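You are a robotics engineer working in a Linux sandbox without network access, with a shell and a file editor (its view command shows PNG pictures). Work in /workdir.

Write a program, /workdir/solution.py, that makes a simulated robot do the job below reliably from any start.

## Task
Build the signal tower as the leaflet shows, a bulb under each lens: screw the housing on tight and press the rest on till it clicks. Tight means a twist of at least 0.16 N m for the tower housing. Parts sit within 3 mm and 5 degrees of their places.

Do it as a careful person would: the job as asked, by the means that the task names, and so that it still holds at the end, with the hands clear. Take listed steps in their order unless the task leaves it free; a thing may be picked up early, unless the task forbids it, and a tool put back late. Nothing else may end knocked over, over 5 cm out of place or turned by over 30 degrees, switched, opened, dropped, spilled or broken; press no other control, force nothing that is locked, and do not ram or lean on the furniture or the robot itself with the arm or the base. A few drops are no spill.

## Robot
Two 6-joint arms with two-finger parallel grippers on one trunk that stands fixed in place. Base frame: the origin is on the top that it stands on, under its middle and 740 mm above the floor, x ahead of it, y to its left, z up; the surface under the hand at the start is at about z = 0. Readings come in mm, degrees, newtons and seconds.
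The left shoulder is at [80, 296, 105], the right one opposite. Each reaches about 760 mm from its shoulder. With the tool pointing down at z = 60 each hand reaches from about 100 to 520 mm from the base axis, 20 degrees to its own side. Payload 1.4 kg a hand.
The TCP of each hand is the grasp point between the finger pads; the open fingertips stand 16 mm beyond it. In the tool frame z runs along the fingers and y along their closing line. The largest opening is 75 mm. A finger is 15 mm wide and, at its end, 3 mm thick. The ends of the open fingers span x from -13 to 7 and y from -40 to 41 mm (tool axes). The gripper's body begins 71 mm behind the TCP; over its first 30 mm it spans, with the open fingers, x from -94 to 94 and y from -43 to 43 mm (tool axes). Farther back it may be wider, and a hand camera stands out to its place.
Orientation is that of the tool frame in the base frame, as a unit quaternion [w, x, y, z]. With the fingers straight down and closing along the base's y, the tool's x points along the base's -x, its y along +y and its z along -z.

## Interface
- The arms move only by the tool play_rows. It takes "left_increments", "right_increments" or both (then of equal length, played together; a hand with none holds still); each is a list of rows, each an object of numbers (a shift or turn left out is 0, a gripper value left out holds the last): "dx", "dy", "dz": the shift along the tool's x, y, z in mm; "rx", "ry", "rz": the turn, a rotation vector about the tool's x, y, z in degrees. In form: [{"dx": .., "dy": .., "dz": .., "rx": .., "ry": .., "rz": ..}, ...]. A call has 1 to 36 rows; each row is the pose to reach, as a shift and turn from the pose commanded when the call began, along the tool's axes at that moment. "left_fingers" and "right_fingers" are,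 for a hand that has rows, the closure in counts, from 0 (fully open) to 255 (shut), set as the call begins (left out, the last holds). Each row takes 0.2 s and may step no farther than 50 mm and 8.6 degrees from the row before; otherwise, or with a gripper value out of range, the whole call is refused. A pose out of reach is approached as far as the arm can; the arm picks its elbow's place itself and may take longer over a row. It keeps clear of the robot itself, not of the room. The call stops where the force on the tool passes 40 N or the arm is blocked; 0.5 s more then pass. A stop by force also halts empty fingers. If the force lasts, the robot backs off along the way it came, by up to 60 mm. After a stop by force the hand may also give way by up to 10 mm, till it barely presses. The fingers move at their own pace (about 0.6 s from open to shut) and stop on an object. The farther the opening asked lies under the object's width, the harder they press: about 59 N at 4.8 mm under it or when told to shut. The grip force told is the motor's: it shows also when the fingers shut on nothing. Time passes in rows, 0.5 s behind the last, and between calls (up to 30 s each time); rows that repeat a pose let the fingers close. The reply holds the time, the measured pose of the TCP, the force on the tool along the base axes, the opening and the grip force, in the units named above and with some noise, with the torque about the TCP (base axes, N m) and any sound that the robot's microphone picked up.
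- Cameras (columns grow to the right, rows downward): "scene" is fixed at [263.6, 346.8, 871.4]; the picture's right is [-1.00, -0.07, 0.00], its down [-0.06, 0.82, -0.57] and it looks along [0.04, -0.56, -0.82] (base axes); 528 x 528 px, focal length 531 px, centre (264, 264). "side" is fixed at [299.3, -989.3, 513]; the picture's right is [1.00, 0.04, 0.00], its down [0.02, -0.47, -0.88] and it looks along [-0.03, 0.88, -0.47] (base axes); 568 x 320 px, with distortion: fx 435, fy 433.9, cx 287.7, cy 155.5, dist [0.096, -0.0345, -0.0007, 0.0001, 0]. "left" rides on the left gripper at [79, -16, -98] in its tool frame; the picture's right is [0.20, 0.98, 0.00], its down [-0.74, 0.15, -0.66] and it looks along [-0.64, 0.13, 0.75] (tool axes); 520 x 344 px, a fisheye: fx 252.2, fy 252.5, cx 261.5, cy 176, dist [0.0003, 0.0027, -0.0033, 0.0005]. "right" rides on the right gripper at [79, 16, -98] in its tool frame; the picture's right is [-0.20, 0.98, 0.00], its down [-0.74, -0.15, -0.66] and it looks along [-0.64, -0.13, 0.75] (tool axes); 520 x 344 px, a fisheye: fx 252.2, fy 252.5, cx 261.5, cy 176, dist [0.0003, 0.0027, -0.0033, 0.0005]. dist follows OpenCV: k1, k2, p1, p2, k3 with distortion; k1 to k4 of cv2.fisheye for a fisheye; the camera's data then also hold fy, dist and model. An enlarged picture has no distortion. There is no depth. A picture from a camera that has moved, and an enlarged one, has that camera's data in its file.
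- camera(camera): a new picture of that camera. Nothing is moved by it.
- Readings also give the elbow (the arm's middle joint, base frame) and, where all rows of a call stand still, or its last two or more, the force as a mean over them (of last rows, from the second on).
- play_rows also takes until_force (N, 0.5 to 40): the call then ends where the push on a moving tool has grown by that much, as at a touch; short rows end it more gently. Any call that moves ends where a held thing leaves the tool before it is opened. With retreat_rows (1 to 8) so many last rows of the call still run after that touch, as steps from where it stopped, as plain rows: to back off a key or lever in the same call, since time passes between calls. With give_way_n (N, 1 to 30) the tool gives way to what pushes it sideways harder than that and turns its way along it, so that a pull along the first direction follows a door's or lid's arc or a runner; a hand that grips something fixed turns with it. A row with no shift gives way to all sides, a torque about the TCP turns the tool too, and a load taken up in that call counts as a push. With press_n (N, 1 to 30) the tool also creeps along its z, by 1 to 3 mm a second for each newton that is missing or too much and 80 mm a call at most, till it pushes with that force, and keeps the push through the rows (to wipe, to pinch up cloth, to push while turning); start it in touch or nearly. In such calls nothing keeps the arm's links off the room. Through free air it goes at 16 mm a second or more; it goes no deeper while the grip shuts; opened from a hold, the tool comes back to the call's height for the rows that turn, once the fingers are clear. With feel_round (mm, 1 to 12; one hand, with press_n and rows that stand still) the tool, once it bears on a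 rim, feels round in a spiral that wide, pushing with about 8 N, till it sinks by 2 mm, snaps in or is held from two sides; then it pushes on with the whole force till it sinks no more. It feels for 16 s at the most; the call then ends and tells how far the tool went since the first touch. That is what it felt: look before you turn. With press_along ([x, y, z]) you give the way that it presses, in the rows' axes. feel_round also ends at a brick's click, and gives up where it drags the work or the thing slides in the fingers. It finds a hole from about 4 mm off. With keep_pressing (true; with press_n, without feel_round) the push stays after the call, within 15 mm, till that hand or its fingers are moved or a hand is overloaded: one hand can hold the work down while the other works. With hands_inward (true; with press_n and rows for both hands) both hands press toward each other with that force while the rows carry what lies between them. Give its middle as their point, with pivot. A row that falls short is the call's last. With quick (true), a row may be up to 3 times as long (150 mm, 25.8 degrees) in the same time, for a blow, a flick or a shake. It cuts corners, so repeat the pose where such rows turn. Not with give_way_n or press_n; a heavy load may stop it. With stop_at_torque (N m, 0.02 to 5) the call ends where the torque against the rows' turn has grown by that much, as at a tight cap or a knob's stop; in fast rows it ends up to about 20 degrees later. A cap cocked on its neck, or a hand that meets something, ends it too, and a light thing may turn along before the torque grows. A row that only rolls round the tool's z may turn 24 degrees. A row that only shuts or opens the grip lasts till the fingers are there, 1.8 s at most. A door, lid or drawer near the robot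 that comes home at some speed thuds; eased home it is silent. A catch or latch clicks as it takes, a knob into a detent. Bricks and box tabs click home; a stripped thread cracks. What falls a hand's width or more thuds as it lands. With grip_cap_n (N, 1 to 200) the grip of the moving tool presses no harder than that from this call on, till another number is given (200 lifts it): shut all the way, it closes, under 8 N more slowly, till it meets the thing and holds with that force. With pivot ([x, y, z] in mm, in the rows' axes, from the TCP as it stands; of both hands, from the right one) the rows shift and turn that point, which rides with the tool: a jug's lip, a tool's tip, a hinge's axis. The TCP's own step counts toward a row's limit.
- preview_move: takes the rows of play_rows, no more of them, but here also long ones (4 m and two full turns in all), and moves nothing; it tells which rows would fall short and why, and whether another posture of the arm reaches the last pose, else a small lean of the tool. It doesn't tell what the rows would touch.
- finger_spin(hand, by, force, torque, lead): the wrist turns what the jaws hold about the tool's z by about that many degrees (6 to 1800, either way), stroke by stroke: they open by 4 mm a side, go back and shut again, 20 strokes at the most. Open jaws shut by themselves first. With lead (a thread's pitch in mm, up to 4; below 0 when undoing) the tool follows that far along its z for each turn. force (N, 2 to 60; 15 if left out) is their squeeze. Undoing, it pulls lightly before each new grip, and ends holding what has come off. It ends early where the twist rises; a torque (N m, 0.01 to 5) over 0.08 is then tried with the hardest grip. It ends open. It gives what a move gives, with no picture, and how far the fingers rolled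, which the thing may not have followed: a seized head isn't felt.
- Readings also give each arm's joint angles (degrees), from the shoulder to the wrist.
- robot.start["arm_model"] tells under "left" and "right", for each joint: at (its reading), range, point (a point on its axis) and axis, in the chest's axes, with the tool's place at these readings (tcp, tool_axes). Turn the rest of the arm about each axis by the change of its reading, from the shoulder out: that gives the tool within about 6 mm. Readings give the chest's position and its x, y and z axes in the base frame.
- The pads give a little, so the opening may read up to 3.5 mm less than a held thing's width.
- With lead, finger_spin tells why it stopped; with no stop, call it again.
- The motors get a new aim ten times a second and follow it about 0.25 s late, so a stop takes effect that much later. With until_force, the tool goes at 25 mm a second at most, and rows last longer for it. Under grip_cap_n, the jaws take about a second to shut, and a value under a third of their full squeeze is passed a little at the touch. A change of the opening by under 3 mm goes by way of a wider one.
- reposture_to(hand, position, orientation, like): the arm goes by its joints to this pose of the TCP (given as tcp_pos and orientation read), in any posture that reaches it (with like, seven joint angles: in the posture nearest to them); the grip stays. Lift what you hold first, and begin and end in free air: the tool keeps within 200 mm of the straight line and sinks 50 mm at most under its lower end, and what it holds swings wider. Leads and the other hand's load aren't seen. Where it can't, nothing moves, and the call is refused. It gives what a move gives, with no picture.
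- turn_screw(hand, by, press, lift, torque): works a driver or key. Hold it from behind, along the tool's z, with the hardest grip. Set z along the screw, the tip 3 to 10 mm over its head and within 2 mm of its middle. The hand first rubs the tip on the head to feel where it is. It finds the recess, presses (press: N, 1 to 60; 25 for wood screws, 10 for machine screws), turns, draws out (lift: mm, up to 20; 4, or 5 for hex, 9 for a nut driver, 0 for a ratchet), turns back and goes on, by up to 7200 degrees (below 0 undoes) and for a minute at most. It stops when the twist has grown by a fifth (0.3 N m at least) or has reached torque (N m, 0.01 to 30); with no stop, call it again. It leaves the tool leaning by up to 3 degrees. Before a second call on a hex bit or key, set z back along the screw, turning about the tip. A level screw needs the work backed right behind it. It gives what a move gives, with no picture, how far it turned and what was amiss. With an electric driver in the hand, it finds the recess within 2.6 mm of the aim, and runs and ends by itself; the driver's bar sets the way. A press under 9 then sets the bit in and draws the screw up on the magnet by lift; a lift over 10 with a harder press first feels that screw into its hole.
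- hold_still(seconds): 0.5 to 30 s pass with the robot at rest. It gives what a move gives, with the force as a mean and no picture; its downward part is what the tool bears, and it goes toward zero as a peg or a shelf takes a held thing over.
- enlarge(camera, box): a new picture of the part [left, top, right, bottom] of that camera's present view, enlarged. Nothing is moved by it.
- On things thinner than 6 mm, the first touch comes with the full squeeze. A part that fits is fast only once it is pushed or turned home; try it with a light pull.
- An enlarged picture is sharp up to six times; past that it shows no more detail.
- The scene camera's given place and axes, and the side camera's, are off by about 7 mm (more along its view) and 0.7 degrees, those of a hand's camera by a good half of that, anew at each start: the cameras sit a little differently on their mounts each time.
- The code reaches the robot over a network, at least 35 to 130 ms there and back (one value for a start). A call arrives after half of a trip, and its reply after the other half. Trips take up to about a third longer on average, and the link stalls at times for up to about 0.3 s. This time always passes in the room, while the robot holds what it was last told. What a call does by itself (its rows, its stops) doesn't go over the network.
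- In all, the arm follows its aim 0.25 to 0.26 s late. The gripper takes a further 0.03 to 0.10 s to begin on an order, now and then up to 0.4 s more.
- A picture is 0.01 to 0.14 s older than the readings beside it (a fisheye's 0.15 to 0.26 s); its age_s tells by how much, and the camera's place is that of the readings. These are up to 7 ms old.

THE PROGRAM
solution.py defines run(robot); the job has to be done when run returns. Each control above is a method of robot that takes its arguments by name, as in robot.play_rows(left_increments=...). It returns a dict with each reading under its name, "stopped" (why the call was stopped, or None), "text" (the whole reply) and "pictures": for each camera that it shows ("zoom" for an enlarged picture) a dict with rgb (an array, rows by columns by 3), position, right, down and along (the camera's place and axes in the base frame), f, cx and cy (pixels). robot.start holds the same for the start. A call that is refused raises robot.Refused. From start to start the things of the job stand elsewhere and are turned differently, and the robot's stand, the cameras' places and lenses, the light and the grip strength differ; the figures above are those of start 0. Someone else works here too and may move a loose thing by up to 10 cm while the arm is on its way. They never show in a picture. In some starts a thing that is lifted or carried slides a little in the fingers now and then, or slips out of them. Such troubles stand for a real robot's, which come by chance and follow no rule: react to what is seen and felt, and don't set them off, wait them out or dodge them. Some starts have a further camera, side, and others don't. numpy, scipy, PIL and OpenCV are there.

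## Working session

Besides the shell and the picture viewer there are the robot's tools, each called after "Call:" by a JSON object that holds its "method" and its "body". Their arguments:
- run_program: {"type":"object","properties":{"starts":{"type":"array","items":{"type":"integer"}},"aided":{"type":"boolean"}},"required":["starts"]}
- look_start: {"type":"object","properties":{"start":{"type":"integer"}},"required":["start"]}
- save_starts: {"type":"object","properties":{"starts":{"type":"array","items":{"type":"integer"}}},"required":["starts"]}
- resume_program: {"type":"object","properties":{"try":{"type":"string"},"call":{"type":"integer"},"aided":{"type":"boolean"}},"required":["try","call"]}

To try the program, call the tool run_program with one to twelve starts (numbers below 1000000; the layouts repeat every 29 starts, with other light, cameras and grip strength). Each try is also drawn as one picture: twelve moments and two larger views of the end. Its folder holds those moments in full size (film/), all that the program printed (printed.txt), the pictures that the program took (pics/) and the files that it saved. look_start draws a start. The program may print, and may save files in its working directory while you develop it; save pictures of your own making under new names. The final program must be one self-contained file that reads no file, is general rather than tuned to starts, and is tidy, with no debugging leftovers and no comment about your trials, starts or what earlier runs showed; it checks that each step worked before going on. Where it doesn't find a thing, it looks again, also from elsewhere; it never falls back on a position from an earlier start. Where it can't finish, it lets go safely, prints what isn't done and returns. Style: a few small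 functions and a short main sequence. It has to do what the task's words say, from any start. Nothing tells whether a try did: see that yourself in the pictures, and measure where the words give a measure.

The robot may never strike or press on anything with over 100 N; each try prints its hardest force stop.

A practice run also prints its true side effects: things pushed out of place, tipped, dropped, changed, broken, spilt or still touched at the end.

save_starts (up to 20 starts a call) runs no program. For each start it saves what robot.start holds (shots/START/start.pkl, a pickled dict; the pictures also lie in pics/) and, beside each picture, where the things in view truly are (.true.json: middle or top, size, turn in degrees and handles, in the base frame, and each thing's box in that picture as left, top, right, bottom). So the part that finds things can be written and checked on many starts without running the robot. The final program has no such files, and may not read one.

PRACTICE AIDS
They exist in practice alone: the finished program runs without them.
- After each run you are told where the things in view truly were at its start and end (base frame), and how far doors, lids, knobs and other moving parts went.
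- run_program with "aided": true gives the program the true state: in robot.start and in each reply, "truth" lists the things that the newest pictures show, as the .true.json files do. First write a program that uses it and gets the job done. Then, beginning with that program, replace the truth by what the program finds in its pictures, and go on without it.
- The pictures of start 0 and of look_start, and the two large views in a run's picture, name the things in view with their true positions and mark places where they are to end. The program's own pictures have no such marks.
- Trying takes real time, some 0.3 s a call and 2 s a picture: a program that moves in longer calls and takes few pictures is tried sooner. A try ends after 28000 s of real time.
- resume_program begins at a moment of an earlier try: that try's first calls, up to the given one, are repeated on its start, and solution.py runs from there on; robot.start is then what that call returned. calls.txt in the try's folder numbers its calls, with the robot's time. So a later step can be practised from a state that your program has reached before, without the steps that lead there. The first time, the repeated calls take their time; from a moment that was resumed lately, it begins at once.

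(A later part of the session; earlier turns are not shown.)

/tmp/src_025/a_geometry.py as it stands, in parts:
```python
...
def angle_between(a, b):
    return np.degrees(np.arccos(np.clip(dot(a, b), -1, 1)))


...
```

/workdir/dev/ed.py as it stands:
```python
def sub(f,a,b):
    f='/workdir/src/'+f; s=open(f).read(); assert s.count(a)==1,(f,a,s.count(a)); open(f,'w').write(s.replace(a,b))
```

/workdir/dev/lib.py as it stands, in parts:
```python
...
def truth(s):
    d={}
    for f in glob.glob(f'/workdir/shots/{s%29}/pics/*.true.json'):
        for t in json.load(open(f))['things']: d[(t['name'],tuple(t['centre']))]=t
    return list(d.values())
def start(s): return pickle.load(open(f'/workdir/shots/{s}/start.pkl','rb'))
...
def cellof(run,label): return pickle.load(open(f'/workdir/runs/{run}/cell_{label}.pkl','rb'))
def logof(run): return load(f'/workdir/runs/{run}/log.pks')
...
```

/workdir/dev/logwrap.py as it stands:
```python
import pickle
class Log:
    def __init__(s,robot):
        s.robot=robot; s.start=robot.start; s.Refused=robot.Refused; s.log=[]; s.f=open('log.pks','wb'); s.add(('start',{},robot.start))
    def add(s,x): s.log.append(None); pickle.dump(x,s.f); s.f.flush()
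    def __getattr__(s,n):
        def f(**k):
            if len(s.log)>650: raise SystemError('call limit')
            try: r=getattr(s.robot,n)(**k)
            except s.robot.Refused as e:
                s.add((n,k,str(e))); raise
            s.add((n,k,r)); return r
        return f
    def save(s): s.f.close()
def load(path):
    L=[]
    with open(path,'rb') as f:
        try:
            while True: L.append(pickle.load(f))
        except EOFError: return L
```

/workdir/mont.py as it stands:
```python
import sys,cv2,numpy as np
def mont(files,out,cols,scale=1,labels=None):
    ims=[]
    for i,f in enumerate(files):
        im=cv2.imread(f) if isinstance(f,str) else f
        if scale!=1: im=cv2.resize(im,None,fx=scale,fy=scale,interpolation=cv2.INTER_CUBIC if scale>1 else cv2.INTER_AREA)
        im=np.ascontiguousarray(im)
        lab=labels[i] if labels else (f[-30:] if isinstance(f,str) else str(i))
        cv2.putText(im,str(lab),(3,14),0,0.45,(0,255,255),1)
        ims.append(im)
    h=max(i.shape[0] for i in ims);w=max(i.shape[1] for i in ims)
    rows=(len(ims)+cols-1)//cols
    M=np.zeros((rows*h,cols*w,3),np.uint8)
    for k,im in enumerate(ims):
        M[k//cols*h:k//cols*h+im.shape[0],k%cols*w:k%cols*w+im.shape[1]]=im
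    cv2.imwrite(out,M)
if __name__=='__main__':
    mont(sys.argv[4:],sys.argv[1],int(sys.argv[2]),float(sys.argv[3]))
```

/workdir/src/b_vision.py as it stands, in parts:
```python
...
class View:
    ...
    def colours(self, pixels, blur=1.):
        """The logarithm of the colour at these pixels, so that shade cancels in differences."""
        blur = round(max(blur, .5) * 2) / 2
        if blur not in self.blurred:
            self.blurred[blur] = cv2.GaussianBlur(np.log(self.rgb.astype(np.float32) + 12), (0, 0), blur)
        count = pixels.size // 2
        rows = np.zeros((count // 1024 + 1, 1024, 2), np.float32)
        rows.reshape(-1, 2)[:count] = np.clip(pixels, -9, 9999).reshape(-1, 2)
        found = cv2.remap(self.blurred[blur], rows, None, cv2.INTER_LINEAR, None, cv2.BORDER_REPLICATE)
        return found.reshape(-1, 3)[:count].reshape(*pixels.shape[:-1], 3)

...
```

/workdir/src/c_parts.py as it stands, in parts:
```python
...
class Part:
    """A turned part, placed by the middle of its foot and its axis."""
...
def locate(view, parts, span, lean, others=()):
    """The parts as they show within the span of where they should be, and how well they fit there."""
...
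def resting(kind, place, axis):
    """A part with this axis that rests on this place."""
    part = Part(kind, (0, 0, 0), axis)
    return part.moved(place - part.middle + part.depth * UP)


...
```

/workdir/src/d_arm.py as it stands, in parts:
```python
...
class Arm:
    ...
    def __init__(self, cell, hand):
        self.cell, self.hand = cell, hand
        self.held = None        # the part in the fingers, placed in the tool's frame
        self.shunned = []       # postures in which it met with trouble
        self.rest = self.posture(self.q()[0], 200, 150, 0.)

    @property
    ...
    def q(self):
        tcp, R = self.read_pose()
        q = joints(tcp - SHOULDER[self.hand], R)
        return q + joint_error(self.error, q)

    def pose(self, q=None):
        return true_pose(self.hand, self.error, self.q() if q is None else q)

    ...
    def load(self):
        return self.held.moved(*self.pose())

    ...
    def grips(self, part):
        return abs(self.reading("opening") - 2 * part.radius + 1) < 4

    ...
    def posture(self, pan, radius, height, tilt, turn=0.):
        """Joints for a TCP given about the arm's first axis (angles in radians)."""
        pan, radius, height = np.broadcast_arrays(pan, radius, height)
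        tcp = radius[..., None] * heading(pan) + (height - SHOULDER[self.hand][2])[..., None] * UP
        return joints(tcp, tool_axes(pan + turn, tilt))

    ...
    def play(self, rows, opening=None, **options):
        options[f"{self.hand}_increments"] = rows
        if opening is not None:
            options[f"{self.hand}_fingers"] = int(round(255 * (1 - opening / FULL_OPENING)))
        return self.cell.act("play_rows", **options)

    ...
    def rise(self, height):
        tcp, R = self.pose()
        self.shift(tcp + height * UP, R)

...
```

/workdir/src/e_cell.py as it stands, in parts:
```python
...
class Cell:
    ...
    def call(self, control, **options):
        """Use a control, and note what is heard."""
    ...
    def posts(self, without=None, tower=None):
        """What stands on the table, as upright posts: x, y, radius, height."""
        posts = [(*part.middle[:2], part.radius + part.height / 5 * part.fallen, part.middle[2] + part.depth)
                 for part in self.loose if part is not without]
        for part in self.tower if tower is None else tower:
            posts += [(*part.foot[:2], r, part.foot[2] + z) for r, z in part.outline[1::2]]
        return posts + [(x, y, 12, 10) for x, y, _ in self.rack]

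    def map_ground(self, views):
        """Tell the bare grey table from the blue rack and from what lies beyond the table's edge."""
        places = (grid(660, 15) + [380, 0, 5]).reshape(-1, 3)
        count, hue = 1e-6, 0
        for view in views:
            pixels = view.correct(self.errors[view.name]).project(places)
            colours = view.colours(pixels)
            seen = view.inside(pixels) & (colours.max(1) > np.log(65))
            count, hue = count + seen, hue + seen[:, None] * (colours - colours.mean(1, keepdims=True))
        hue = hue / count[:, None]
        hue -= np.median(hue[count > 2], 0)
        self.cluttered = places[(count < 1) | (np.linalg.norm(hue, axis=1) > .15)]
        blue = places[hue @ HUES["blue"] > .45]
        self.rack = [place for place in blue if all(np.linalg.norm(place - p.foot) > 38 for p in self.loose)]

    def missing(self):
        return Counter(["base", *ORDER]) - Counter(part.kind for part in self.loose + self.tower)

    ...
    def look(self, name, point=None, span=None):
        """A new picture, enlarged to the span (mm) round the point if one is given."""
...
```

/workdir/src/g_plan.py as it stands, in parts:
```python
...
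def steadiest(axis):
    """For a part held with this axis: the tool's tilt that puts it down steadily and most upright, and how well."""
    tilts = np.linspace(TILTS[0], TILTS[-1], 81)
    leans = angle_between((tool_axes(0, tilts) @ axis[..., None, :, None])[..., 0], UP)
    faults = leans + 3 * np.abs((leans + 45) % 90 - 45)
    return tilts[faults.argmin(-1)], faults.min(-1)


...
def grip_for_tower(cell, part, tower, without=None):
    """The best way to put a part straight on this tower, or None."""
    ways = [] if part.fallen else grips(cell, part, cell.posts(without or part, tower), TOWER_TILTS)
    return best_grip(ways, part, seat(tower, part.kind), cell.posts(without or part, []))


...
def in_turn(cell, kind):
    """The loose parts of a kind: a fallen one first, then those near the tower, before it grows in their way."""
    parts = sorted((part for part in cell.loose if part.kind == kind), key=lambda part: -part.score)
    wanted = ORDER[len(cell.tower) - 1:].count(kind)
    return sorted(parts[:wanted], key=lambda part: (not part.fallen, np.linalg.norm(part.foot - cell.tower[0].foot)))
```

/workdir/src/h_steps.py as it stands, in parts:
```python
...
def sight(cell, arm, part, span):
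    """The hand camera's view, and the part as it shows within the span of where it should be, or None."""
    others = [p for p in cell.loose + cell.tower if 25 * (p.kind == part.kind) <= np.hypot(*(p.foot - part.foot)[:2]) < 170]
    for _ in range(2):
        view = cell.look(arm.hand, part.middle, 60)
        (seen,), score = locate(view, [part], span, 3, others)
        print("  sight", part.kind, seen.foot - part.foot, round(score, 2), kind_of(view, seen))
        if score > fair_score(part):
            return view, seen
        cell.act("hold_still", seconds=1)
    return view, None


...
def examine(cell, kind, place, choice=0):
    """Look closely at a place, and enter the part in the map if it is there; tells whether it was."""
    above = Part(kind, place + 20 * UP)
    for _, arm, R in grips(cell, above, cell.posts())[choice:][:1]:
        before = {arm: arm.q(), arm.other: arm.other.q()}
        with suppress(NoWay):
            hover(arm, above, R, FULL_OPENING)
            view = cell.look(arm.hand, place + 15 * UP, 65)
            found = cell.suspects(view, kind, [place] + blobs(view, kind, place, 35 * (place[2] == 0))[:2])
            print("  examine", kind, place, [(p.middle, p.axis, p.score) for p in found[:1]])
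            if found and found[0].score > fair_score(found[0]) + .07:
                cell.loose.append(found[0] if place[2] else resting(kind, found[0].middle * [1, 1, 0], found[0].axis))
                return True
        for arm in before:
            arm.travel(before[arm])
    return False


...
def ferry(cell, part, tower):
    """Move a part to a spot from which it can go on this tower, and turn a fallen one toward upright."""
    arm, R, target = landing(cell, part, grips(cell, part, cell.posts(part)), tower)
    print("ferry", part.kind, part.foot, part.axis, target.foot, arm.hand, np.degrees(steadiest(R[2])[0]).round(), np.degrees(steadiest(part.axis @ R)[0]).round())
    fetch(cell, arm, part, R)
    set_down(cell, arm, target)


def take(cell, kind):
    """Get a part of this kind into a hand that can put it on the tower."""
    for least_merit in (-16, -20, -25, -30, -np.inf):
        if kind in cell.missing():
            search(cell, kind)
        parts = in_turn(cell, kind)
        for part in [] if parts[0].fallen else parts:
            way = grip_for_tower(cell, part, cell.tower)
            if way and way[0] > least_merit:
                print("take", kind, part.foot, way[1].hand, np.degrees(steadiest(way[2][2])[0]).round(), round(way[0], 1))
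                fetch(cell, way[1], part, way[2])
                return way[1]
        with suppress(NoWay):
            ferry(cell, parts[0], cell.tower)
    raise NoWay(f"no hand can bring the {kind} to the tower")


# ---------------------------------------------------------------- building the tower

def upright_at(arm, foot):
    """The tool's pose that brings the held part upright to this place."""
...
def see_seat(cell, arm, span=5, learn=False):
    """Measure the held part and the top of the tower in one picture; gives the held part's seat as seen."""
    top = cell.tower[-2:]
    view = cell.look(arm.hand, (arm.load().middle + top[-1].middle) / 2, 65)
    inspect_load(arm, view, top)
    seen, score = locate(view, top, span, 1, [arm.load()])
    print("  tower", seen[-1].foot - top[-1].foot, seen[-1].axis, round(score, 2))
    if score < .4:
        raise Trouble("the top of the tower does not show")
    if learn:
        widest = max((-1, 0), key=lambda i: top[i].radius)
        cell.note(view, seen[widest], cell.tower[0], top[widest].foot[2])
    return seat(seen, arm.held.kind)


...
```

```bash
cd /workdir/runs; sed -n '/== cap/,$p' 030_start66/out.txt | cut -c1-170; echo; head -12 030_start63/out.txt | cut -c1-200;  echo; grep -B9 -A12 "^trouble" 030_start43/out.txt | cut -c1-170; grep -B3 -A3 "fell short" 030_start54/out.txt | cut -c1-170; cd ../dev; python3 - <<'E'
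from lib import *
L=logof('030_start63')
for i in range(0,16):
    n,k,r=L[i]; print(i,n,[x for x in k if x!='box'],k.get('camera',''), *((r['left_tcp_pos'],r['left_joint angles'],r['left_force'],r['stopped']) if n=='play_rows' and 'left_increments' in k else ''))
E
```

```text
== cap t 1308 call 257
ferry cap [652.27 474.28   0.  ] [0. 0. 1.] [630. 420.   0.] left 42.0 42.0
  sight cap [-1.95  0.54  0.25] 0.85 cap
  sight cap [ 2.26  0.13 -0.47] 0.81 cap
  held [ 5.61  0.81 15.95] [-0.68 -0.   -0.74] 0.73 48.3
  held [ 5.5   0.54 16.58] [-0.68 -0.   -0.74] 0.71 48.3
trouble: no hand can bring the cap to the tower
== cap t 1368 call 276
trouble: no hand can bring the cap to the tower
Not done: cap (it failed again and again).

trouble: the left arm was stopped: stopped in row 8 (left hand): the force on the tool passed its limit at 50 N (the readings are from after the stop); the commanded pose is now the measured one
leaflet 12.454400810437782 [541.  141.   -0.1]
wall (array([-0.,  1.,  0.]), np.float64(411.25027723334085))
leaflet 15.129245308549125 [541.  141.   -0.1]
wall (array([-0.,  1.,  0.]), np.float64(411.25027723334085))
map base(451,-52|0.77) blue(784,26|0.86) cap(33,-115|0.95) red(297,16|0.85) gree(174,134|0.89) oran(391,-95|0.89) hous(465,-197|0.80) buzz(512,29|0.78) bulb(570,-76|0.72) bulb(447,-128|0.75) bulb(197,
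survey time 268 rack 67
checkpoint 00 call 17
== housing t 272 call 17
take housing [ 464.96 -196.81    0.  ] right 28.0 -4.1
  sight housing [-0.29  1.94  3.09] 0.72 housing
  sight housing [-0.01 -0.31 -0.22] 0.78 None

== housing t 267 call 16
take housing [249.56 246.31   0.  ] right 35.0 -6.0
  sight housing [7.41 2.   2.51] 0.83 housing
  sight housing [-1.11  0.14  0.88] 0.78 housing
  held [ 8.11 -0.   26.36] [-0.56 -0.01 -0.83] 0.77 48.8
  held [ 8.34 -0.4  26.51] [-0.56 -0.01 -0.83] 0.7 48.8
  tower [-0.29 -4.22  0.85] [0.01 0.   1.  ] 0.5
  held [ 8.41 -0.2  26.64] [-0.57 -0.01 -0.82] 0.67 48.8
  tower [0.28 2.81 1.1 ] [ 0.   -0.01  1.  ] 0.39
trouble: the top of the tower does not show
  held [ 8.44 -0.22 26.46] [-0.57 -0.01 -0.82] 0.72 48.8
== housing t 405 call 38
take housing [360.46  60.46   0.  ] left 22.0 -4.3
  sight housing [-0.97 -3.99  1.99] 0.76 None
  sight housing [-0.06 -0.28  0.33] 0.68 None
  held [ 5.98  0.26 29.2 ] [-0.37 -0.   -0.93] 0.74 48.8
  held [ 5.1   0.44 29.78] [-0.36  0.01 -0.93] 0.7 48.8
  tower [1.27 1.99 0.88] [-0.  0.  1.] 0.54
  held [ 5.67  0.42 29.75] [-0.37  0.01 -0.93] 0.7 48.8
  tower [0.45 1.17 0.24] [ 0.   -0.01  1.  ] 0.59
  miss [-1.22  0.36 -1.93] 0.3
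  held [ 5.39  0.66 29.65] [-0.37  0.   -0.93] 0.7 48.8
== orange t 935 call 162
ferry orange [116.61 180.96   0.  ] [0. 0. 1.] [180. 120.   0.] right 42.0 42.0
  sight orange [0.21 1.11 1.86] 0.86 orange
trouble: the right arm fell short
== orange t 969 call 167
ferry orange [116.71 180.83   0.  ] [0. 0. 1.] [120.  90.   0.] left 0.0 0.0
  sight orange [-0.35 -0.43  0.03] 0.81 orange
0 start [] 
1 play_rows ['left_increments']  [274.3, 299.7, 170.1] [0.4, -9.9, 0.0, 102.5, 78.9, 90.6, 0.4] [-2.7, -0.6, 3.4] stopped in row 8 (left hand): the force on the tool passed its limit at 50 N (the readings are from after the stop); the commanded pose is now the measured one
2 play_rows ['left_increments']  [255.9, 298.2, 151.6] [0.4, -6.3, 0.0, 104.5, 82.3, 89.9, 0.1] [0.0, 0.5, 0.1] None
3 play_rows ['right_increments'] 
4 camera ['camera'] scene
5 camera ['camera'] side
6 camera ['camera'] right
7 camera ['camera'] left
8 play_rows ['left_increments', 'left_fingers']  [202.0, 183.1, 151.1] [39.4, -5.8, 0.0, 105.0, 84.8, 90.5, 2.3] [0.2, 0.0, 1.0] None
9 camera ['camera'] left
10 play_rows ['left_increments', 'left_fingers']  [89.2, 113.3, 154.1] [79.9, -5.3, 0.0, 103.8, 84.9, 89.4, 3.2] [0.2, 0.9, -0.7] None
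11 camera ['camera'] left
12 play_rows ['left_increments']  [243.9, 297.9, 150.9] [-0.5, -5.9, 0.0, 105.1, 84.8, 89.5, 2.8] [-1.0, 0.5, -0.5] None
13 play_rows ['right_increments', 'right_fingers'] 
14 camera ['camera'] right
15 play_rows ['right_increments', 'right_fingers'] 
```

```bash
cd /workdir; ls runs/030_start43/fit_0[23]* | head -14; python3 mont.py v/a.png 4 0.8 $(ls runs/030_start43/fit_02[6-9]* runs/030_start43/fit_030* 2>/dev/null| head -4); cd dev; cat > t58.py <<'E'
from lib import *
L=logof('030_start66'); cell=cellof('030_start66','10'); cell.reply=L[275][2]
p=cell.loose[0]; print(cell.loose,p.kind)
for xy in ((630,418,0),(632,420,0),(625,415,0)):
    p.foot=np.array(xy,float)
    print([(round(m),a.hand[0],round(np.degrees(steadiest(R[2])[0]))) for m,a,R in grips(cell,p,cell.posts(p))], grip_for_tower(cell,p,cell.tower))
for i in range(257,277):
    n,k,r=L[i]; print(i,n,[x for x in k if x!='box'],k.get('camera',''), *((r['left_tcp_pos'],r['left_force'],r['stopped']) if n=='play_rows' and 'left_increments' in k else ''))
E
python3 t58.py
```

```text
runs/030_start43/fit_022_002.jpg
runs/030_start43/fit_027_003.jpg
runs/030_start43/fit_029_004.jpg
runs/030_start43/fit_029_005.jpg
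runs/030_start43/fit_031_006.jpg
runs/030_start43/fit_031_007.jpg
runs/030_start43/fit_034_008.jpg
[<lib.Part object at 0x7f9d2127a990>, <lib.Part object at 0x7f9d20eec590>, <lib.Part object at 0x7f9d20eec830>] cap
[(-3, 'l', 35), (-4, 'l', 42)] (np.float64(-4.86965327246433), <lib.Arm object at 0x7f9d217afa10>, array([[-0.81, -0.17,  0.56],
       [-0.14,  0.98,  0.1 ],
       [-0.57,  0.  , -0.82]]))
[(-3, 'l', 35), (-4, 'l', 42)] (np.float64(-4.906367749545415), <lib.Arm object at 0x7f9d217afa10>, array([[-0.81, -0.17,  0.56],
       [-0.14,  0.98,  0.1 ],
       [-0.57,  0.  , -0.82]]))
[(-3, 'l', 35), (-4, 'l', 42), (-22, 'l', 28), (-24, 'l', -30)] (np.float64(-4.802662463568426), <lib.Arm object at 0x7f9d217afa10>, array([[-0.81, -0.17,  0.56],
       [-0.14,  0.98,  0.1 ],
       [-0.57,  0.  , -0.82]]))
257 play_rows ['left_increments']  [354.9, 213.4, 234.5] [-1.8, 1.1, -1.5] None
258 play_rows ['left_increments', 'left_fingers']  [646.4, 466.8, 49.6] [-2.2, -0.1, 0.6] None
259 enlarge ['camera'] left
260 play_rows ['left_increments']  [644.5, 469.1, 48.4] [2.5, 0.0, -0.3] None
261 play_rows ['left_increments']  [643.1, 470.9, 26.0] [2.1, 0.1, 0.1] None
262 play_rows ['left_increments']  [644.0, 468.7, 22.7] [3.1, 1.2, -1.1] None
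263 play_rows ['left_increments']  [645.3, 469.8, 25.9] [0.5, -0.2, -0.3] None
264 enlarge ['camera'] left
265 play_rows ['left_increments']  [647.2, 469.0, 18.5] [-3.2, -0.4, -0.7] None
266 play_rows ['left_increments']  [646.6, 468.9, 15.9] [0.0, -0.3, 2.6] None
267 play_rows ['left_increments', 'left_fingers']  [646.8, 470.0, 15.8] [1.1, 0.0, 3.0] None
268 play_rows ['left_increments']  [646.0, 468.6, 42.8] [-0.5, -0.4, -1.7] None
269 enlarge ['camera'] left
270 play_rows ['left_increments']  [623.5, 418.4, 46.2] [-0.2, 1.0, 0.2] None
271 enlarge ['camera'] left
272 play_rows ['left_increments']  [624.3, 412.9, 20.3] [-1.5, -0.8, -0.2] None
273 play_rows ['press_n', 'press_along', 'left_increments']  [626.6, 413.4, 14.1] [-1.4, -0.2, 4.7] None
274 play_rows ['left_increments', 'left_fingers']  [626.9, 413.6, 15.6] [-0.7, 0.3, 0.5] None
275 play_rows ['left_increments']  [625.7, 414.1, 38.6] [-0.8, -0.5, -1.4] None
276 play_rows ['left_increments']  [625.5, 414.4, 84.0] [0.3, 0.0, -0.7] None
```

View /workdir/v/a.png

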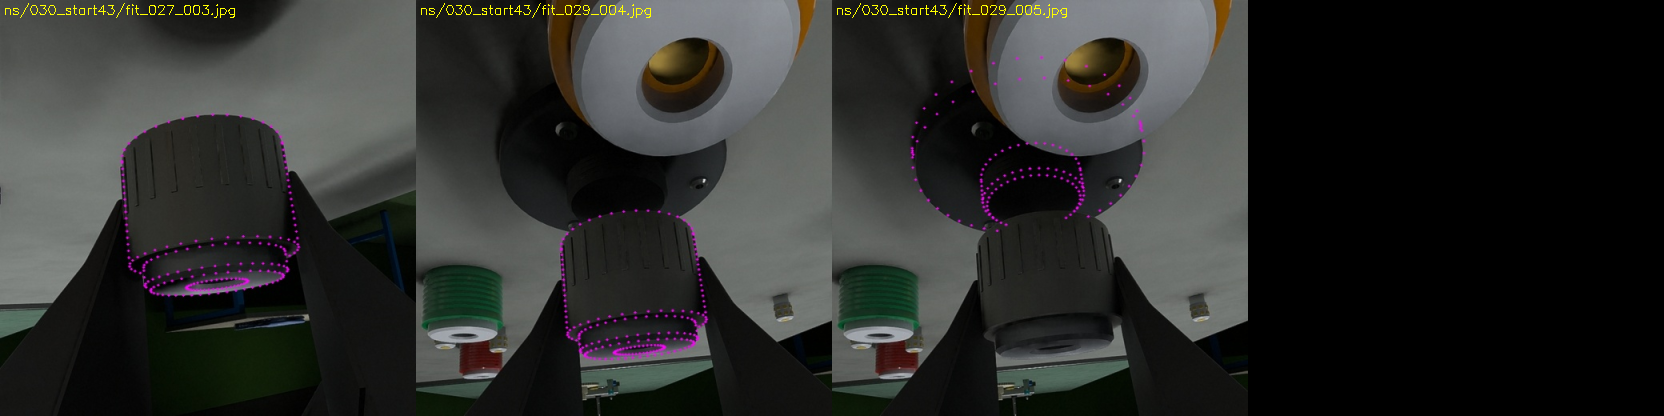

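```bash
cd /workdir/dev; python3 - <<'E'
from lib import *
for d in sorted(glob.glob('/workdir/runs/0[23][0367]_start*')):
    if not os.path.exists(d+'/cell_00.pkl') if (os:=__import__('os')) else 0: continue
    run=d.split('/')[-1]; s=int(run.split('start')[1])
    if run<'023': continue
    try: cell=cellof(run,'00')
    except Exception as e: continue
    T=truth(s)
    bad=[(p.kind,p.foot[:2].round().tolist(),round(float(p.score),2)) for p in cell.loose if min(np.linalg.norm((t['centre']-p.foot)[:2]) for t in T)>15]
    if bad: print(run,bad,[(p.kind,round(float(p.score),2)) for p in cell.loose if p.kind in [b[0] for b in bad]])
E
```

```text
023_start7 [('cap', [-127.0, -82.0], 0.7)] [('cap', 0.94), ('cap', 0.7)]
030_start43 [('cap', [233.0, 184.0], 0.68)] [('cap', 0.91), ('cap', 0.68)]
030_start55 [('cap', [282.0, 391.0], 0.69)] [('cap', 0.9), ('cap', 0.69)]
030_start57 [('cap', [266.0, -387.0], 0.71)] [('cap', 0.79), ('cap', 0.71)]
030_start66 [('cap', [-134.0, 18.0], 0.7), ('cap', [153.0, 171.0], 0.69)] [('cap', 0.93), ('cap', 0.7), ('cap', 0.69)]
```

```bash
cd /workdir/dev; python3 - <<'E'
from ed import sub
sub('h_steps.py','''    others = [p for p in cell.loose + cell.tower if 25 * (p.kind == part.kind) <= np.hypot(*(p.foot - part.foot)[:2]) < 170]
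    for _ in range(2):
        view = cell.look(arm.hand, part.middle, 60)
        (seen,), score = locate(view, [part], span, 3, others)
''','''    for _ in range(2):
        view = cell.look(arm.hand, part.middle, 60)
        (seen,), score = locate(view, [part], span, 3, cell.neighbours(part) + cell.tower[part.kind == "base":])
''')
sub('e_cell.py','''    def map_ground(''','''    def neighbours(self, part):
        """The other loose parts near enough to hide some of this one."""
        return [p for p in self.loose if 25 * (p.kind == part.kind) <= np.hypot(*(p.foot - part.foot)[:2]) < 150]

    def map_ground(''')
sub('h_steps.py','''locate(view, top, span, 1, [arm.load()])''','''locate(view, top, span, 1, [arm.load(), *cell.neighbours(top[0])])''')
sub('h_steps.py','''    if score < .4:
''','''    if score < .36:
''')
sub('c_parts.py','''    part = Part(kind, (0, 0, 0), axis)
''','''    part = Part(kind, (0, 0, 0), axis, 1.)
''')
sub('h_steps.py','''        with suppress(NoWay):
            ferry(cell, parts[0], cell.tower)
    raise''','''        try:
            ferry(cell, parts[0], cell.tower)
        except NoWay:       # a doubtful find that no hand can get is looked for anew
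            cell.loose = [part for part in cell.loose if part is not parts[0] or part.score > .74]
            if any(arm.held for arm in cell.arms):
                raise
    raise''')
sub('d_arm.py','''        self.rest = self.posture(self.q()[0], 200, 150, 0.)
''','''        drawn_back = np.hypot(*(self.pose()[0] - SHOULDER[hand])[:2]) < 260
        self.rest = self.q() if drawn_back else self.posture(self.q()[0], 200, 150, 0.)
''')
E
python3 - <<'E'
from lib import *
for s in range(29):
    S=start(s); o=[(h,S[h+'_tcp_pos']) for h in ('left','right') if abs(S[h+'_tcp_pos'][0]-398)>6 or abs(abs(S[h+'_tcp_pos'][1])-298)>6]
    if o: print(s,o)
E
cat > /workdir/solution.py <<'E'
import sys; sys.path.insert(0,'/workdir/dev')
from devrun import *
import devrun as D
rs=np.random.RandomState(int(time.time()*1e6)%100000)
_add0=D.add; _st=D.steadiest; done=set()
def upset(cell,kind):
    part=in_turn(cell,kind)[0]
    if kind=='bulb':
        arm=take(cell,kind); tcp,R=arm.pose(); arm.rise(90); cell.focus=arm.load().middle*[1,1,0]; arm.held=None; arm.play([{}]*5,opening=40); print('DROPPED')
    else:
        D.steadiest=lambda axis:_st(-axis)
        try:
            for _ in range(rs.randint(1,3)):
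                part=in_turn(cell,kind)[0]; ferry(cell,part,cell.tower); part=cell.loose[-1]; print('TOPPLED',part.middle,part.axis)
        finally: D.steadiest=_st
        cell.loose.remove(part); cell.focus=part.middle*[1,1,0]+[20,-20,0]
    for t in cell.look and cell.call('camera',camera='scene').get('truth',[]):
        if np.linalg.norm((t['centre']-cell.focus)[:2])<90: print('TRUE',{k:v for k,v in t.items() if k in('name','centre','yaw','tilt')})
def add(cell,kind):
    n=len(cell.tower)
    if n not in done and n in PICK and kind not in cell.missing():
        done.add(n); upset(cell,kind)
    _add0(cell,kind)
PICK=set(rs.choice([2,4,6,8],2,replace=False))|set(rs.choice([1,3,5,7,9,10,11],2,replace=False))
D.add=add
E
sed -i 's/len(s.log)>650/len(s.log)>900/' logwrap.py
```

```text
0 [('left', [389.5, 218.8, 132.0])]
1 [('right', [388.9, -219.5, 131.2])]
3 [('right', [307.2, -297.5, 130.5])]
4 [('left', [306.5, 297.5, 142.0]), ('right', [158.6, -539.1, 131.3])]
5 [('left', [305.1, 297.2, 179.6])]
7 [('left', [158.4, 539.4, 131.9]), ('right', [388.6, -219.6, 130.9])]
8 [('left', [158.5, 539.6, 136.5]), ('right', [388.9, -219.3, 131.2])]
11 [('right', [387.8, -219.6, 132.1])]
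13 [('left', [158.3, 539.3, 131.6]), ('right', [307.1, -297.4, 130.7])]
14 [('left', [158.7, 539.8, 131.9]), ('right', [388.8, -218.9, 131.1])]
16 [('left', [187.3, 625.9, 120.7]), ('right', [307.0, -297.6, 130.5])]
17 [('left', [158.6, 539.5, 134.1]), ('right', [387.2, -219.2, 132.0])]
18 [('left', [186.6, 625.9, 105.9]), ('right', [389.0, -219.3, 131.0])]
19 [('left', [190.4, 625.3, 119.8]), ('right', [307.7, -297.3, 130.6])]
21 [('left', [187.2, 626.3, 116.3]), ('right', [307.6, -297.5, 130.4])]
22 [('right', [387.3, -219.6, 131.2])]
23 [('left', [158.3, 538.9, 131.8]), ('right', [388.1, -219.1, 130.9])]
24 [('left', [158.3, 538.9, 125.9]), ('right', [307.1, -297.2, 130.7])]
25 [('left', [158.6, 539.6, 130.5]), ('right', [307.7, -297.1, 130.0])]
26 [('left', [187.2, 625.9, 120.8]), ('right', [389.2, -219.2, 131.1])]
27 [('left', [187.4, 626.2, 119.6]), ('right', [387.7, -219.7, 129.5])]
```

Call:
{"method": "run_program", "body": {"starts": [2,12,17,20,22,24], "aided": true}}

```text
start 2: the program ran to its end; ended at 1717 s after 601 calls; force stops 0; side effects: none; picture: runs/031_start2/film.png
truly, at the start (base frame, mm): tower housing middle [389.0, -217.0, 21.0], turned 51.0 degrees; led bulb middle [294.0, 9.0, 13.0], turned 64.0 degrees; lens middle [301.0, -148.0, 21.0], turned -161.0 degrees; led bulb middle [407.0, 133.0, 13.0], turned -80.0 degrees; lens middle [174.0, 452.0, 21.0], turned 77.0 degrees; led bulb middle [350.0, 374.0, 13.0], turned 67.0 degrees; lens middle [179.0, -169.0, 21.0], turned 53.0 degrees; led bulb middle [79.0, 150.0, 13.0], turned -73.0 degrees; lens middle [196.0, 132.0, 21.0], turned 90.0 degrees; buzzer middle [351.0, 224.0, 16.0], turned 129.0 degrees; tower cap middle [260.0, 445.0, 10.0],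 turned 12.0 degrees; leaflet middle [588.0, 49.0, 133.0], turned -94.0 degrees
truly, at the end (base frame, mm): tower housing middle [300.0, 100.0, 29.0], turned 106.0 degrees; led bulb middle [300.0, 100.0, 56.0], turned 74.0 degrees; lens middle [300.0, 100.0, 63.0], turned -142.0 degrees; lens middle [300.0, 100.0, 97.0], turned -52.0 degrees; lens middle [300.0, 100.0, 131.0], turned 77.0 degrees; led bulb middle [300.0, 100.0, 124.0], turned -125.0 degrees; lens middle [180.0, 30.0, 25.0], turned -160.0 degrees; buzzer middle [351.0, 224.0, 16.0], turned 129.0 degrees; tower cap middle [260.0, 445.0, 10.0], turned 12.0 degrees
trouble: a red was not found
trouble: a red was not found
Not done: red, buzzer, cap (it failed again and again). [2421s cpu 731]

start 12: the program ran to its end; ended at 811 s after 338 calls; force stops 0; side effects: none; picture: runs/031_start12/film.png
truly, at the start (base frame, mm): tower housing middle [136.0, -41.0, 21.0], turned 65.0 degrees; led bulb middle [245.0, -313.0, 13.0], turned -52.0 degrees; lens middle [223.0, -432.0, 21.0], turned 83.0 degrees; led bulb middle [415.0, 112.0, 13.0], turned -67.0 degrees; lens middle [379.0, -148.0, 21.0], turned -75.0 degrees; led bulb middle [383.0, 40.0, 13.0], turned 122.0 degrees; lens middle [363.0, -575.0, 21.0], turned 96.0 degrees; led bulb middle [250.0, -276.0, 13.0], turned 12.0 degrees; lens middle [337.0, 226.0, 21.0], turned -132.0 degrees; buzzer middle [328.0, -320.0, 16.0], turned -91.0 degrees; tower cap middle [159.0, 120.0, 10.0], turned 58.0 degrees; leaflet middle [584.0, -124.0, 133.0], turned -82.0 degrees
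truly, at the end (base frame, mm): tower housing middle [300.0, -200.0, 29.0], turned 5.0 degrees; led bulb middle [300.0, -200.0, 90.0], turned 8.0 degrees; lens middle [300.0, -200.0, 63.0], turned 163.0 degrees; led bulb middle [300.0, -200.0, 158.0], turned -97.0 degrees; lens middle [300.0, -200.0, 97.0], turned -66.0 degrees; led bulb middle [300.0, -200.0, 124.0], turned 92.0 degrees; lens middle [300.0, -200.0, 131.0], turned 156.0 degrees; led bulb middle [300.0, -200.0, 56.0], turned 44.0 degrees; lens middle [300.0, -200.0, 166.0], turned -177.0 degrees; buzzer middle [300.0, -200.0, 195.0], turned -71.0 degrees; tower cap middle [300.0, -200.0, 213.0], turned -2.0 degrees
trouble: the bulb is not where it was
trouble: the right hand does not get to its place
The tower is built. [1182s cpu 253]

start 17: the program ran to its end; ended at 1746 s after 650 calls; force stops 0; side effects: none; picture: runs/031_start17/film.png
truly, at the start (base frame, mm): tower housing middle [199.0, 93.0, 21.0], turned -121.0 degrees; led bulb middle [554.0, 228.0, 13.0], turned -19.0 degrees; lens middle [326.0, 300.0, 21.0], turned -139.0 degrees; led bulb middle [228.0, 193.0, 13.0], turned 163.0 degrees; lens middle [245.0, 419.0, 21.0], turned -158.0 degrees; led bulb middle [601.0, 477.0, 13.0], turned -163.0 degrees; lens middle [186.0, -14.0, 21.0], turned -50.0 degrees; led bulb middle [413.0, 579.0, 13.0], turned -24.0 degrees; lens middle [495.0, 199.0, 21.0], turned -16.0 degrees; buzzer middle [407.0, 95.0, 16.0], turned -158.0 degrees; tower cap middle [618.0, 399.0, 10.0], turned -103.0 degrees; leaflet middle [594.0, 30.0, 133.0], turned -133.0 degrees
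truly, at the end (base frame, mm): tower housing middle [354.0, 212.0, 29.0], turned -83.0 degrees; led bulb middle [354.0, 212.0, 90.0], turned -49.0 degrees; lens middle [354.0, 212.0, 63.0], turned -161.0 degrees; led bulb middle [354.0, 212.0, 56.0], turned 173.0 degrees; lens middle [354.0, 212.0, 97.0], turned 132.0 degrees; led bulb middle [354.0, 212.0, 124.0], turned 177.0 degrees; lens middle [354.0, 212.0, 131.0], turned 10.0 degrees; led bulb middle [354.0, 212.0, 158.0], turned -83.0 degrees; lens middle [354.0, 212.0, 166.0], turned -56.0 degrees; buzzer middle [354.0, 212.0, 195.0], turned -148.0 degrees; tower cap middle [354.0, 212.0, 213.0], turned -132.0 degrees
trouble: the left arm was stopped: stopped in row 7 (left hand): the held thing left the tool; the commanded pose is now the measured one
trouble: a blue was not found
The tower is built. [2510s cpu 705]

start 20: the program ran to its end; ended at 1308 s after 499 calls; force stops 0; side effects: none; picture: runs/031_start20/film.png
truly, at the start (base frame, mm): tower housing middle [231.0, -387.0, 21.0], turned 162.0 degrees; led bulb middle [198.0, -145.0, 13.0], turned 132.0 degrees; lens middle [188.0, -211.0, 21.0], turned -25.0 degrees; led bulb middle [314.0, 94.0, 13.0], turned 64.0 degrees; lens middle [311.0, 244.0, 21.0], turned -111.0 degrees; led bulb middle [349.0, -180.0, 13.0], turned 144.0 degrees; lens middle [269.0, -196.0, 21.0], turned -173.0 degrees; led bulb middle [396.0, -237.0, 13.0], turned -32.0 degrees; lens middle [137.0, -131.0, 21.0], turned 76.0 degrees; buzzer middle [410.0, -453.0, 16.0], turned -120.0 degrees; tower cap middle [344.0, -27.0, 10.0], turned 157.0 degrees; leaflet middle [591.0, -22.0, 133.0], turned -94.0 degrees
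truly, at the end (base frame, mm): tower housing middle [300.0, -100.0, 29.0], turned -98.0 degrees; led bulb middle [300.0, -100.0, 90.0], turned 152.0 degrees; lens middle [300.0, -100.0, 63.0], turned -37.0 degrees; led bulb middle [300.0, -100.0, 158.0], turned 39.0 degrees; lens middle [300.0, -100.0, 97.0], turned -161.0 degrees; lens middle [300.0, -100.0, 131.0], turned 167.0 degrees; lens middle [300.0, -100.0, 166.0], turned -57.0 degrees; buzzer middle [300.0, -100.0, 195.0], turned -59.0 degrees; tower cap middle [300.0, -100.0, 213.0], turned -163.0 degrees
The tower is built. [1801s cpu 333]

start 22: the program ran to its end; ended at 1170 s after 460 calls; force stops 0; side effects: none; picture: runs/031_start22/film.png
truly, at the start (base frame, mm): tower housing middle [349.0, 83.0, 21.0], turned -127.0 degrees; led bulb middle [403.0, 405.0, 13.0], turned 169.0 degrees; lens middle [177.0, -64.0, 21.0], turned 27.0 degrees; led bulb middle [510.0, 299.0, 13.0], turned -127.0 degrees; lens middle [657.0, 390.0, 21.0], turned -7.0 degrees; led bulb middle [511.0, 212.0, 13.0], turned -124.0 degrees; lens middle [250.0, 184.0, 21.0], turned 79.0 degrees; led bulb middle [514.0, 360.0, 13.0], turned -170.0 degrees; lens middle [441.0, 121.0, 21.0], turned -131.0 degrees; buzzer middle [234.0, 346.0, 16.0], turned 24.0 degrees; tower cap middle [425.0, 494.0, 10.0], turned 133.0 degrees; leaflet middle [605.0, 58.0, 133.0], turned -135.0 degrees
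truly, at the end (base frame, mm): tower housing middle [354.0, 212.0, 29.0], turned -117.0 degrees; led bulb middle [354.0, 212.0, 124.0], turned 169.0 degrees; lens middle [354.0, 212.0, 63.0], turned 87.0 degrees; led bulb middle [354.0, 212.0, 90.0], turned -147.0 degrees; lens middle [354.0, 212.0, 97.0], turned 10.0 degrees; led bulb middle [354.0, 212.0, 56.0], turned -134.0 degrees; lens middle [354.0, 212.0, 131.0], turned 59.0 degrees; led bulb middle [354.0, 212.0, 158.0], turned -180.0 degrees; lens middle [354.0, 212.0, 166.0], turned -141.0 degrees; buzzer middle [354.0, 212.0, 195.0], turned -56.0 degrees; tower cap middle [354.0, 212.0, 213.0], turned 83.0 degrees
The tower is built. [1691s cpu 362]

start 24: the program ran to its end; ended at 1383 s after 349 calls; force stops 0; side effects: none; picture: runs/031_start24/film.png
truly, at the start (base frame, mm): tower housing middle [267.0, 34.0, 21.0], turned -102.0 degrees; led bulb middle [596.0, 403.0, 13.0], turned -9.0 degrees; lens middle [345.0, 130.0, 21.0], turned 35.0 degrees; led bulb middle [480.0, 533.0, 13.0], turned 50.0 degrees; lens middle [296.0, 468.0, 21.0], turned -65.0 degrees; led bulb middle [520.0, 344.0, 13.0], turned 56.0 degrees; lens middle [134.0, 5.0, 21.0], turned 10.0 degrees; led bulb middle [472.0, 318.0, 13.0], turned 60.0 degrees; lens middle [423.0, 471.0, 21.0], turned -30.0 degrees; buzzer middle [359.0, 315.0, 16.0], turned 53.0 degrees; tower cap middle [541.0, 274.0, 10.0], turned 154.0 degrees; leaflet middle [528.0, 15.0, 133.0], turned -128.0 degrees
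truly, at the end (base frame, mm): tower housing middle [354.0, 212.0, 29.0], turned -101.0 degrees; led bulb middle [596.0, 403.0, 13.0], turned -9.0 degrees; lens middle [345.0, 130.0, 21.0], turned 35.0 degrees; led bulb middle [480.0, 533.0, 13.0], turned 50.0 degrees; lens middle [296.0, 468.0, 21.0], turned -65.0 degrees; led bulb middle [520.0, 344.0, 13.0], turned 56.0 degrees; lens middle [134.0, 5.0, 21.0], turned 10.0 degrees; led bulb middle [480.0, 337.0, 9.0], turned -24.0 degrees; lens middle [423.0, 471.0, 21.0], turned -30.0 degrees; buzzer middle [359.0, 315.0, 16.0], turned 53.0 degrees; tower cap middle [541.0, 274.0, 10.0], turned 154.0 degrees; leaflet middle [528.0, 15.0, 133.0], turned -128.0 degrees
trouble: a bulb was not found
trouble: no hand can bring the bulb to the tower
Not done: bulb, blue, bulb, green, bulb, orange, bulb, red, buzzer, cap (it failed again and again). [2043s cpu 713]
```

```bash
cd /workdir/dev; python3 - <<'E'
from ed import sub
sub('d_arm.py','''        drawn_back = np.hypot(*(self.pose()[0] - SHOULDER[hand])[:2]) < 260
        self.rest = self.q() if drawn_back else self.posture(self.q()[0], 200, 150, 0.)
''','''        cramped = angle_between(self.pose()[1][:, 2], -UP) > 10
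        self.rest = self.q() if cramped else self.posture(self.q()[0], 200, 150, 0.)
''')
E
cd ../runs; f(){ sed -e 's/np.float32//g; s/array//g; s/  */ /g' $1 | grep -v -E "^ (stroke|tower|miss|pressed|snapped|search [a-z]* \[\])|^checkpoint|^leaflet|^wall" | cut -c1-150; }; f 031_start2/out.txt | sed -n '/== orange/,$p' | head -60;  echo; f 031_start24/out.txt | sed -n '/DROPPED/,$p' | head -40
```

```text
== orange t 813 call 236
 search right [(([272., -58., 23.]), (0.83))]
 examine orange [272.2 -57.51 0. ] [(([279.07, -45.06, 14.99]), ([ 0.55, 0.83, -0. ]), (0.5411627))]
 search right [(([269., -56., 19.]), (0.74))]
 examine orange [268.85 -55.71 0. ] [(([265.29, -60.59, 26.09]), ([-0.69, -0.73, 0.04]), (0.65259784))]
ferry orange [279.35 -45.69 24.88] [-0.69 -0.73 0.04] [270. -60. 0.] right 50.0 -30.0
 sight orange [ 2.01 1.04 -1.75] 0.84 None
 sight orange [ 0.41 1.04 -0.15] 0.87 orange
 held [-9.59 -0.47 26.46] [ 0.63 -0.02 -0.77] 0.85 48.5
 held [-9.27 0.43 25.1 ] [ 0.63 -0.04 -0.77] 0.96 48.5
take orange [269.68 -60.59 0. ] left 28.0 -2.9
 sight orange [ 1.31 -2.66 0.38] 0.82 orange
 sight orange [ 0.53 -0.03 -0.08] 0.82 None
 held [ 8.56 -0.67 27.35] [-0.47 0.01 -0.88] 0.76 48.8
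 held [ 8.79 -0.61 27.43] [-0.47 0. -0.88] 0.76 48.8
 held [ 8.97 -0.83 27.13] [-0.47 0.01 -0.88] 0.76 48.8
 held [ 8.77 -1.17 27.15] [-0.47 0.01 -0.88] 0.76 48.8
 held [ 8.78 -0.41 27.09] [-0.48 0. -0.88] 0.76 48.8
== bulb t 977 call 285
take bulb [350.33 374.45 0. ] left 28.0 -3.1
 sight bulb [-0.46 -0.22 0.22] 0.65 None
 sight bulb [ 0.4 -0.02 -0.35] 0.61 None
 held [ 6.53 0.39 29.23] [-0.47 -0.03 -0.88] 0.55 15.8
 held [ 6.4 0.5 29.26] [-0.47 -0.04 -0.88] 0.51 15.8
 held [ 5.71 0.84 30.34] [-0.47 -0.03 -0.88] 0.52 15.8
 held [ 6.42 -0.02 29.1 ] [-0.49 -0.03 -0.87] 0.51 15.8
ferry red [196.25 130.83 0. ] [0. 0. 1.] [180. 30. 0.] left 50.0 50.0
 sight red [-0.59 0.06 0.27] 0.96 red
 sight red [ 0.47 0.13 -0.13] 0.96 red
 held [-8.97 0.29 27.33] [ 0.5 -0. -0.87] 0.96 48.8
 held [-8.51 -0.69 27.31] [ 0.5 0. -0.86] 0.85 48.8
TOPPLED [181.53 25.06 24.9 ] [-0.34 0.94 0. ]
TRUE {'name': 'lens', 'centre': [180.0, 30.0, 25.0], 'yaw': -160.0, 'tilt': 90}
== red t 1080 call 321
 search left [(([182., 23., 23.]), (0.79)), (([330., 35., 26.]), (0.65))]
 examine red [182.44 23.41 0. ] [(([177.64, 30.64, 32.24]), ([ 0.46, -0.89, -0.02]), (0.5877932))]
 examine red [329.6 34.75 0. ] []
 search left [(([181., 26., 21.]), (0.8))]
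 examine red [181.08 26. 0. ] [(([177.8 , 30.34, 33.81]), ([ 0.45, -0.89, -0.04]), (0.6042095))]
 search right [(([182., 29., 23.]), (0.81))]
 search scene [(([186., 27., 25.]), (0.71))]
 search side [(([289., 231., 22.]), (0.58)), (([172., 70., 23.]), (0.52))]
 examine red [288.58 231.01 0. ] []
 examine red [172.25 69.59 0. ] []
 search side [(([181., 35., 22.]), (0.8)), (([287., 239., 27.]), (0.59))]
 examine red [286.87 238.65 0. ] []
 search side [(([289., 236., 27.]), (0.54)), (([172., 62., 25.]), (0.54))]
 examine red [172.04 62.02 0. ] [(([179.23, 32.59, 22.73]), ([-0.22, 0.98, -0.01]), (0.5359787))]
 search side [(([287., 240., 27.]), (0.6)), (([181., 49., 21.]), (0.56))]
 search side [(([286., 265., 25.]), (0.57))]
 examine red [285.97 264.92 0. ] []
 search side [(([286., 245., 25.]), (0.53))]
 search side [(([181., 33., 23.]), (0.82)), (([287., 236., 28.]), (0.63))]
 search left [(([182., 28., 22.]), (0.74)), (([327., 41., 28.]), (0.67))]
 examine red [326.94 41.24 0. ] []
 search left [(([181., 29., 24.]), (0.8))]
 search left [(([180., 26., 27.]), (0.82)), (([324., 37., 33.]), (0.63))]
 search left [(([182., 25., 26.]), (0.84))]
 search left [(([182., 24., 24.]), (0.84))]
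 search left [(([182., 23., 23.]), (0.85))]

DROPPED
TRUE {'name': 'led bulb', 'centre': [520.0, 344.0, 13.0], 'yaw': 56.0, 'tilt': 0}
TRUE {'name': 'led bulb', 'centre': [480.0, 337.0, 9.0], 'yaw': -24.0, 'tilt': 90}
TRUE {'name': 'tower cap', 'centre': [541.0, 274.0, 10.0], 'yaw': 154.0, 'tilt': 0}
== bulb t 382 call 76
 search left [(([464., 341., 14.]), (0.55)), (([473., 447., 6.]), (0.54))]
 examine bulb [464.08 340.53 0. ] []
 examine bulb [472.57 446.8 0. ] []
 search left [(([457., 347., 16.]), (0.58))]
 examine bulb [457.42 346.63 0. ] []
 search left [(([463., 338., 13.]), (0.57))]
 search right [(([363., 170., 6.]), (0.63)), (([324., 182., 14.]), (0.53))]
 examine bulb [362.93 170.31 0. ] []
 examine bulb [324.25 182.27 0. ] []
 search scene [(([477., 349., 13.]), (0.49))]
 search scene [(([478., 352., 13.]), (0.5))]
 search scene [(([478., 349., 13.]), (0.5))]
 search scene [(([479., 351., 13.]), (0.48))]
 search scene [(([478., 339., 8.]), (0.63))]
 search scene [(([477., 350., 13.]), (0.48))]
 search side [(([400., 454., 6.]), (0.55)), (([463., 497., 9.]), (0.52))]
 examine bulb [399.91 454.12 0. ] []
 examine bulb [462.55 497.12 0. ] []
 search side [(([478., 342., 10.]), (0.57)), (([365., 343., 12.]), (0.54))]
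 examine bulb [364.54 343.41 0. ] []
 search side [(([388., 309., 13.]), (0.53))]
 examine bulb [388.16 309.08 0. ] []
 search side [(([478., 342., 9.]), (0.58)), (([399., 453., 6.]), (0.57))]
 examine bulb [398.75 453.24 0. ] []
 search side [(([478., 341., 8.]), (0.61)), (([466., 496., 9.]), (0.53))]
 examine bulb [466.08 496.36 0. ] []
 search side [(([401., 455., 4.]), (0.59))]
 search side [(([479., 342., 10.]), (0.63)), (([417., 428., 8.]), (0.55))]
 examine bulb [416.7 428.5 0. ] []
 search side [(([477., 342., 9.]), (0.58)), (([394., 443., 11.]), (0.54))]
 search side [(([478., 342., 10.]), (0.58)), (([400., 453., 5.]), (0.56))]
 search side [(([479., 343., 11.]), (0.56))]
 search left [(([465., 342., 13.]), (0.61))]
 search left [(([467., 341., 13.]), (0.44))]
 search left [(([465., 342., 14.]), (0.6)), (([320., 502., 8.]), (0.58))]
```

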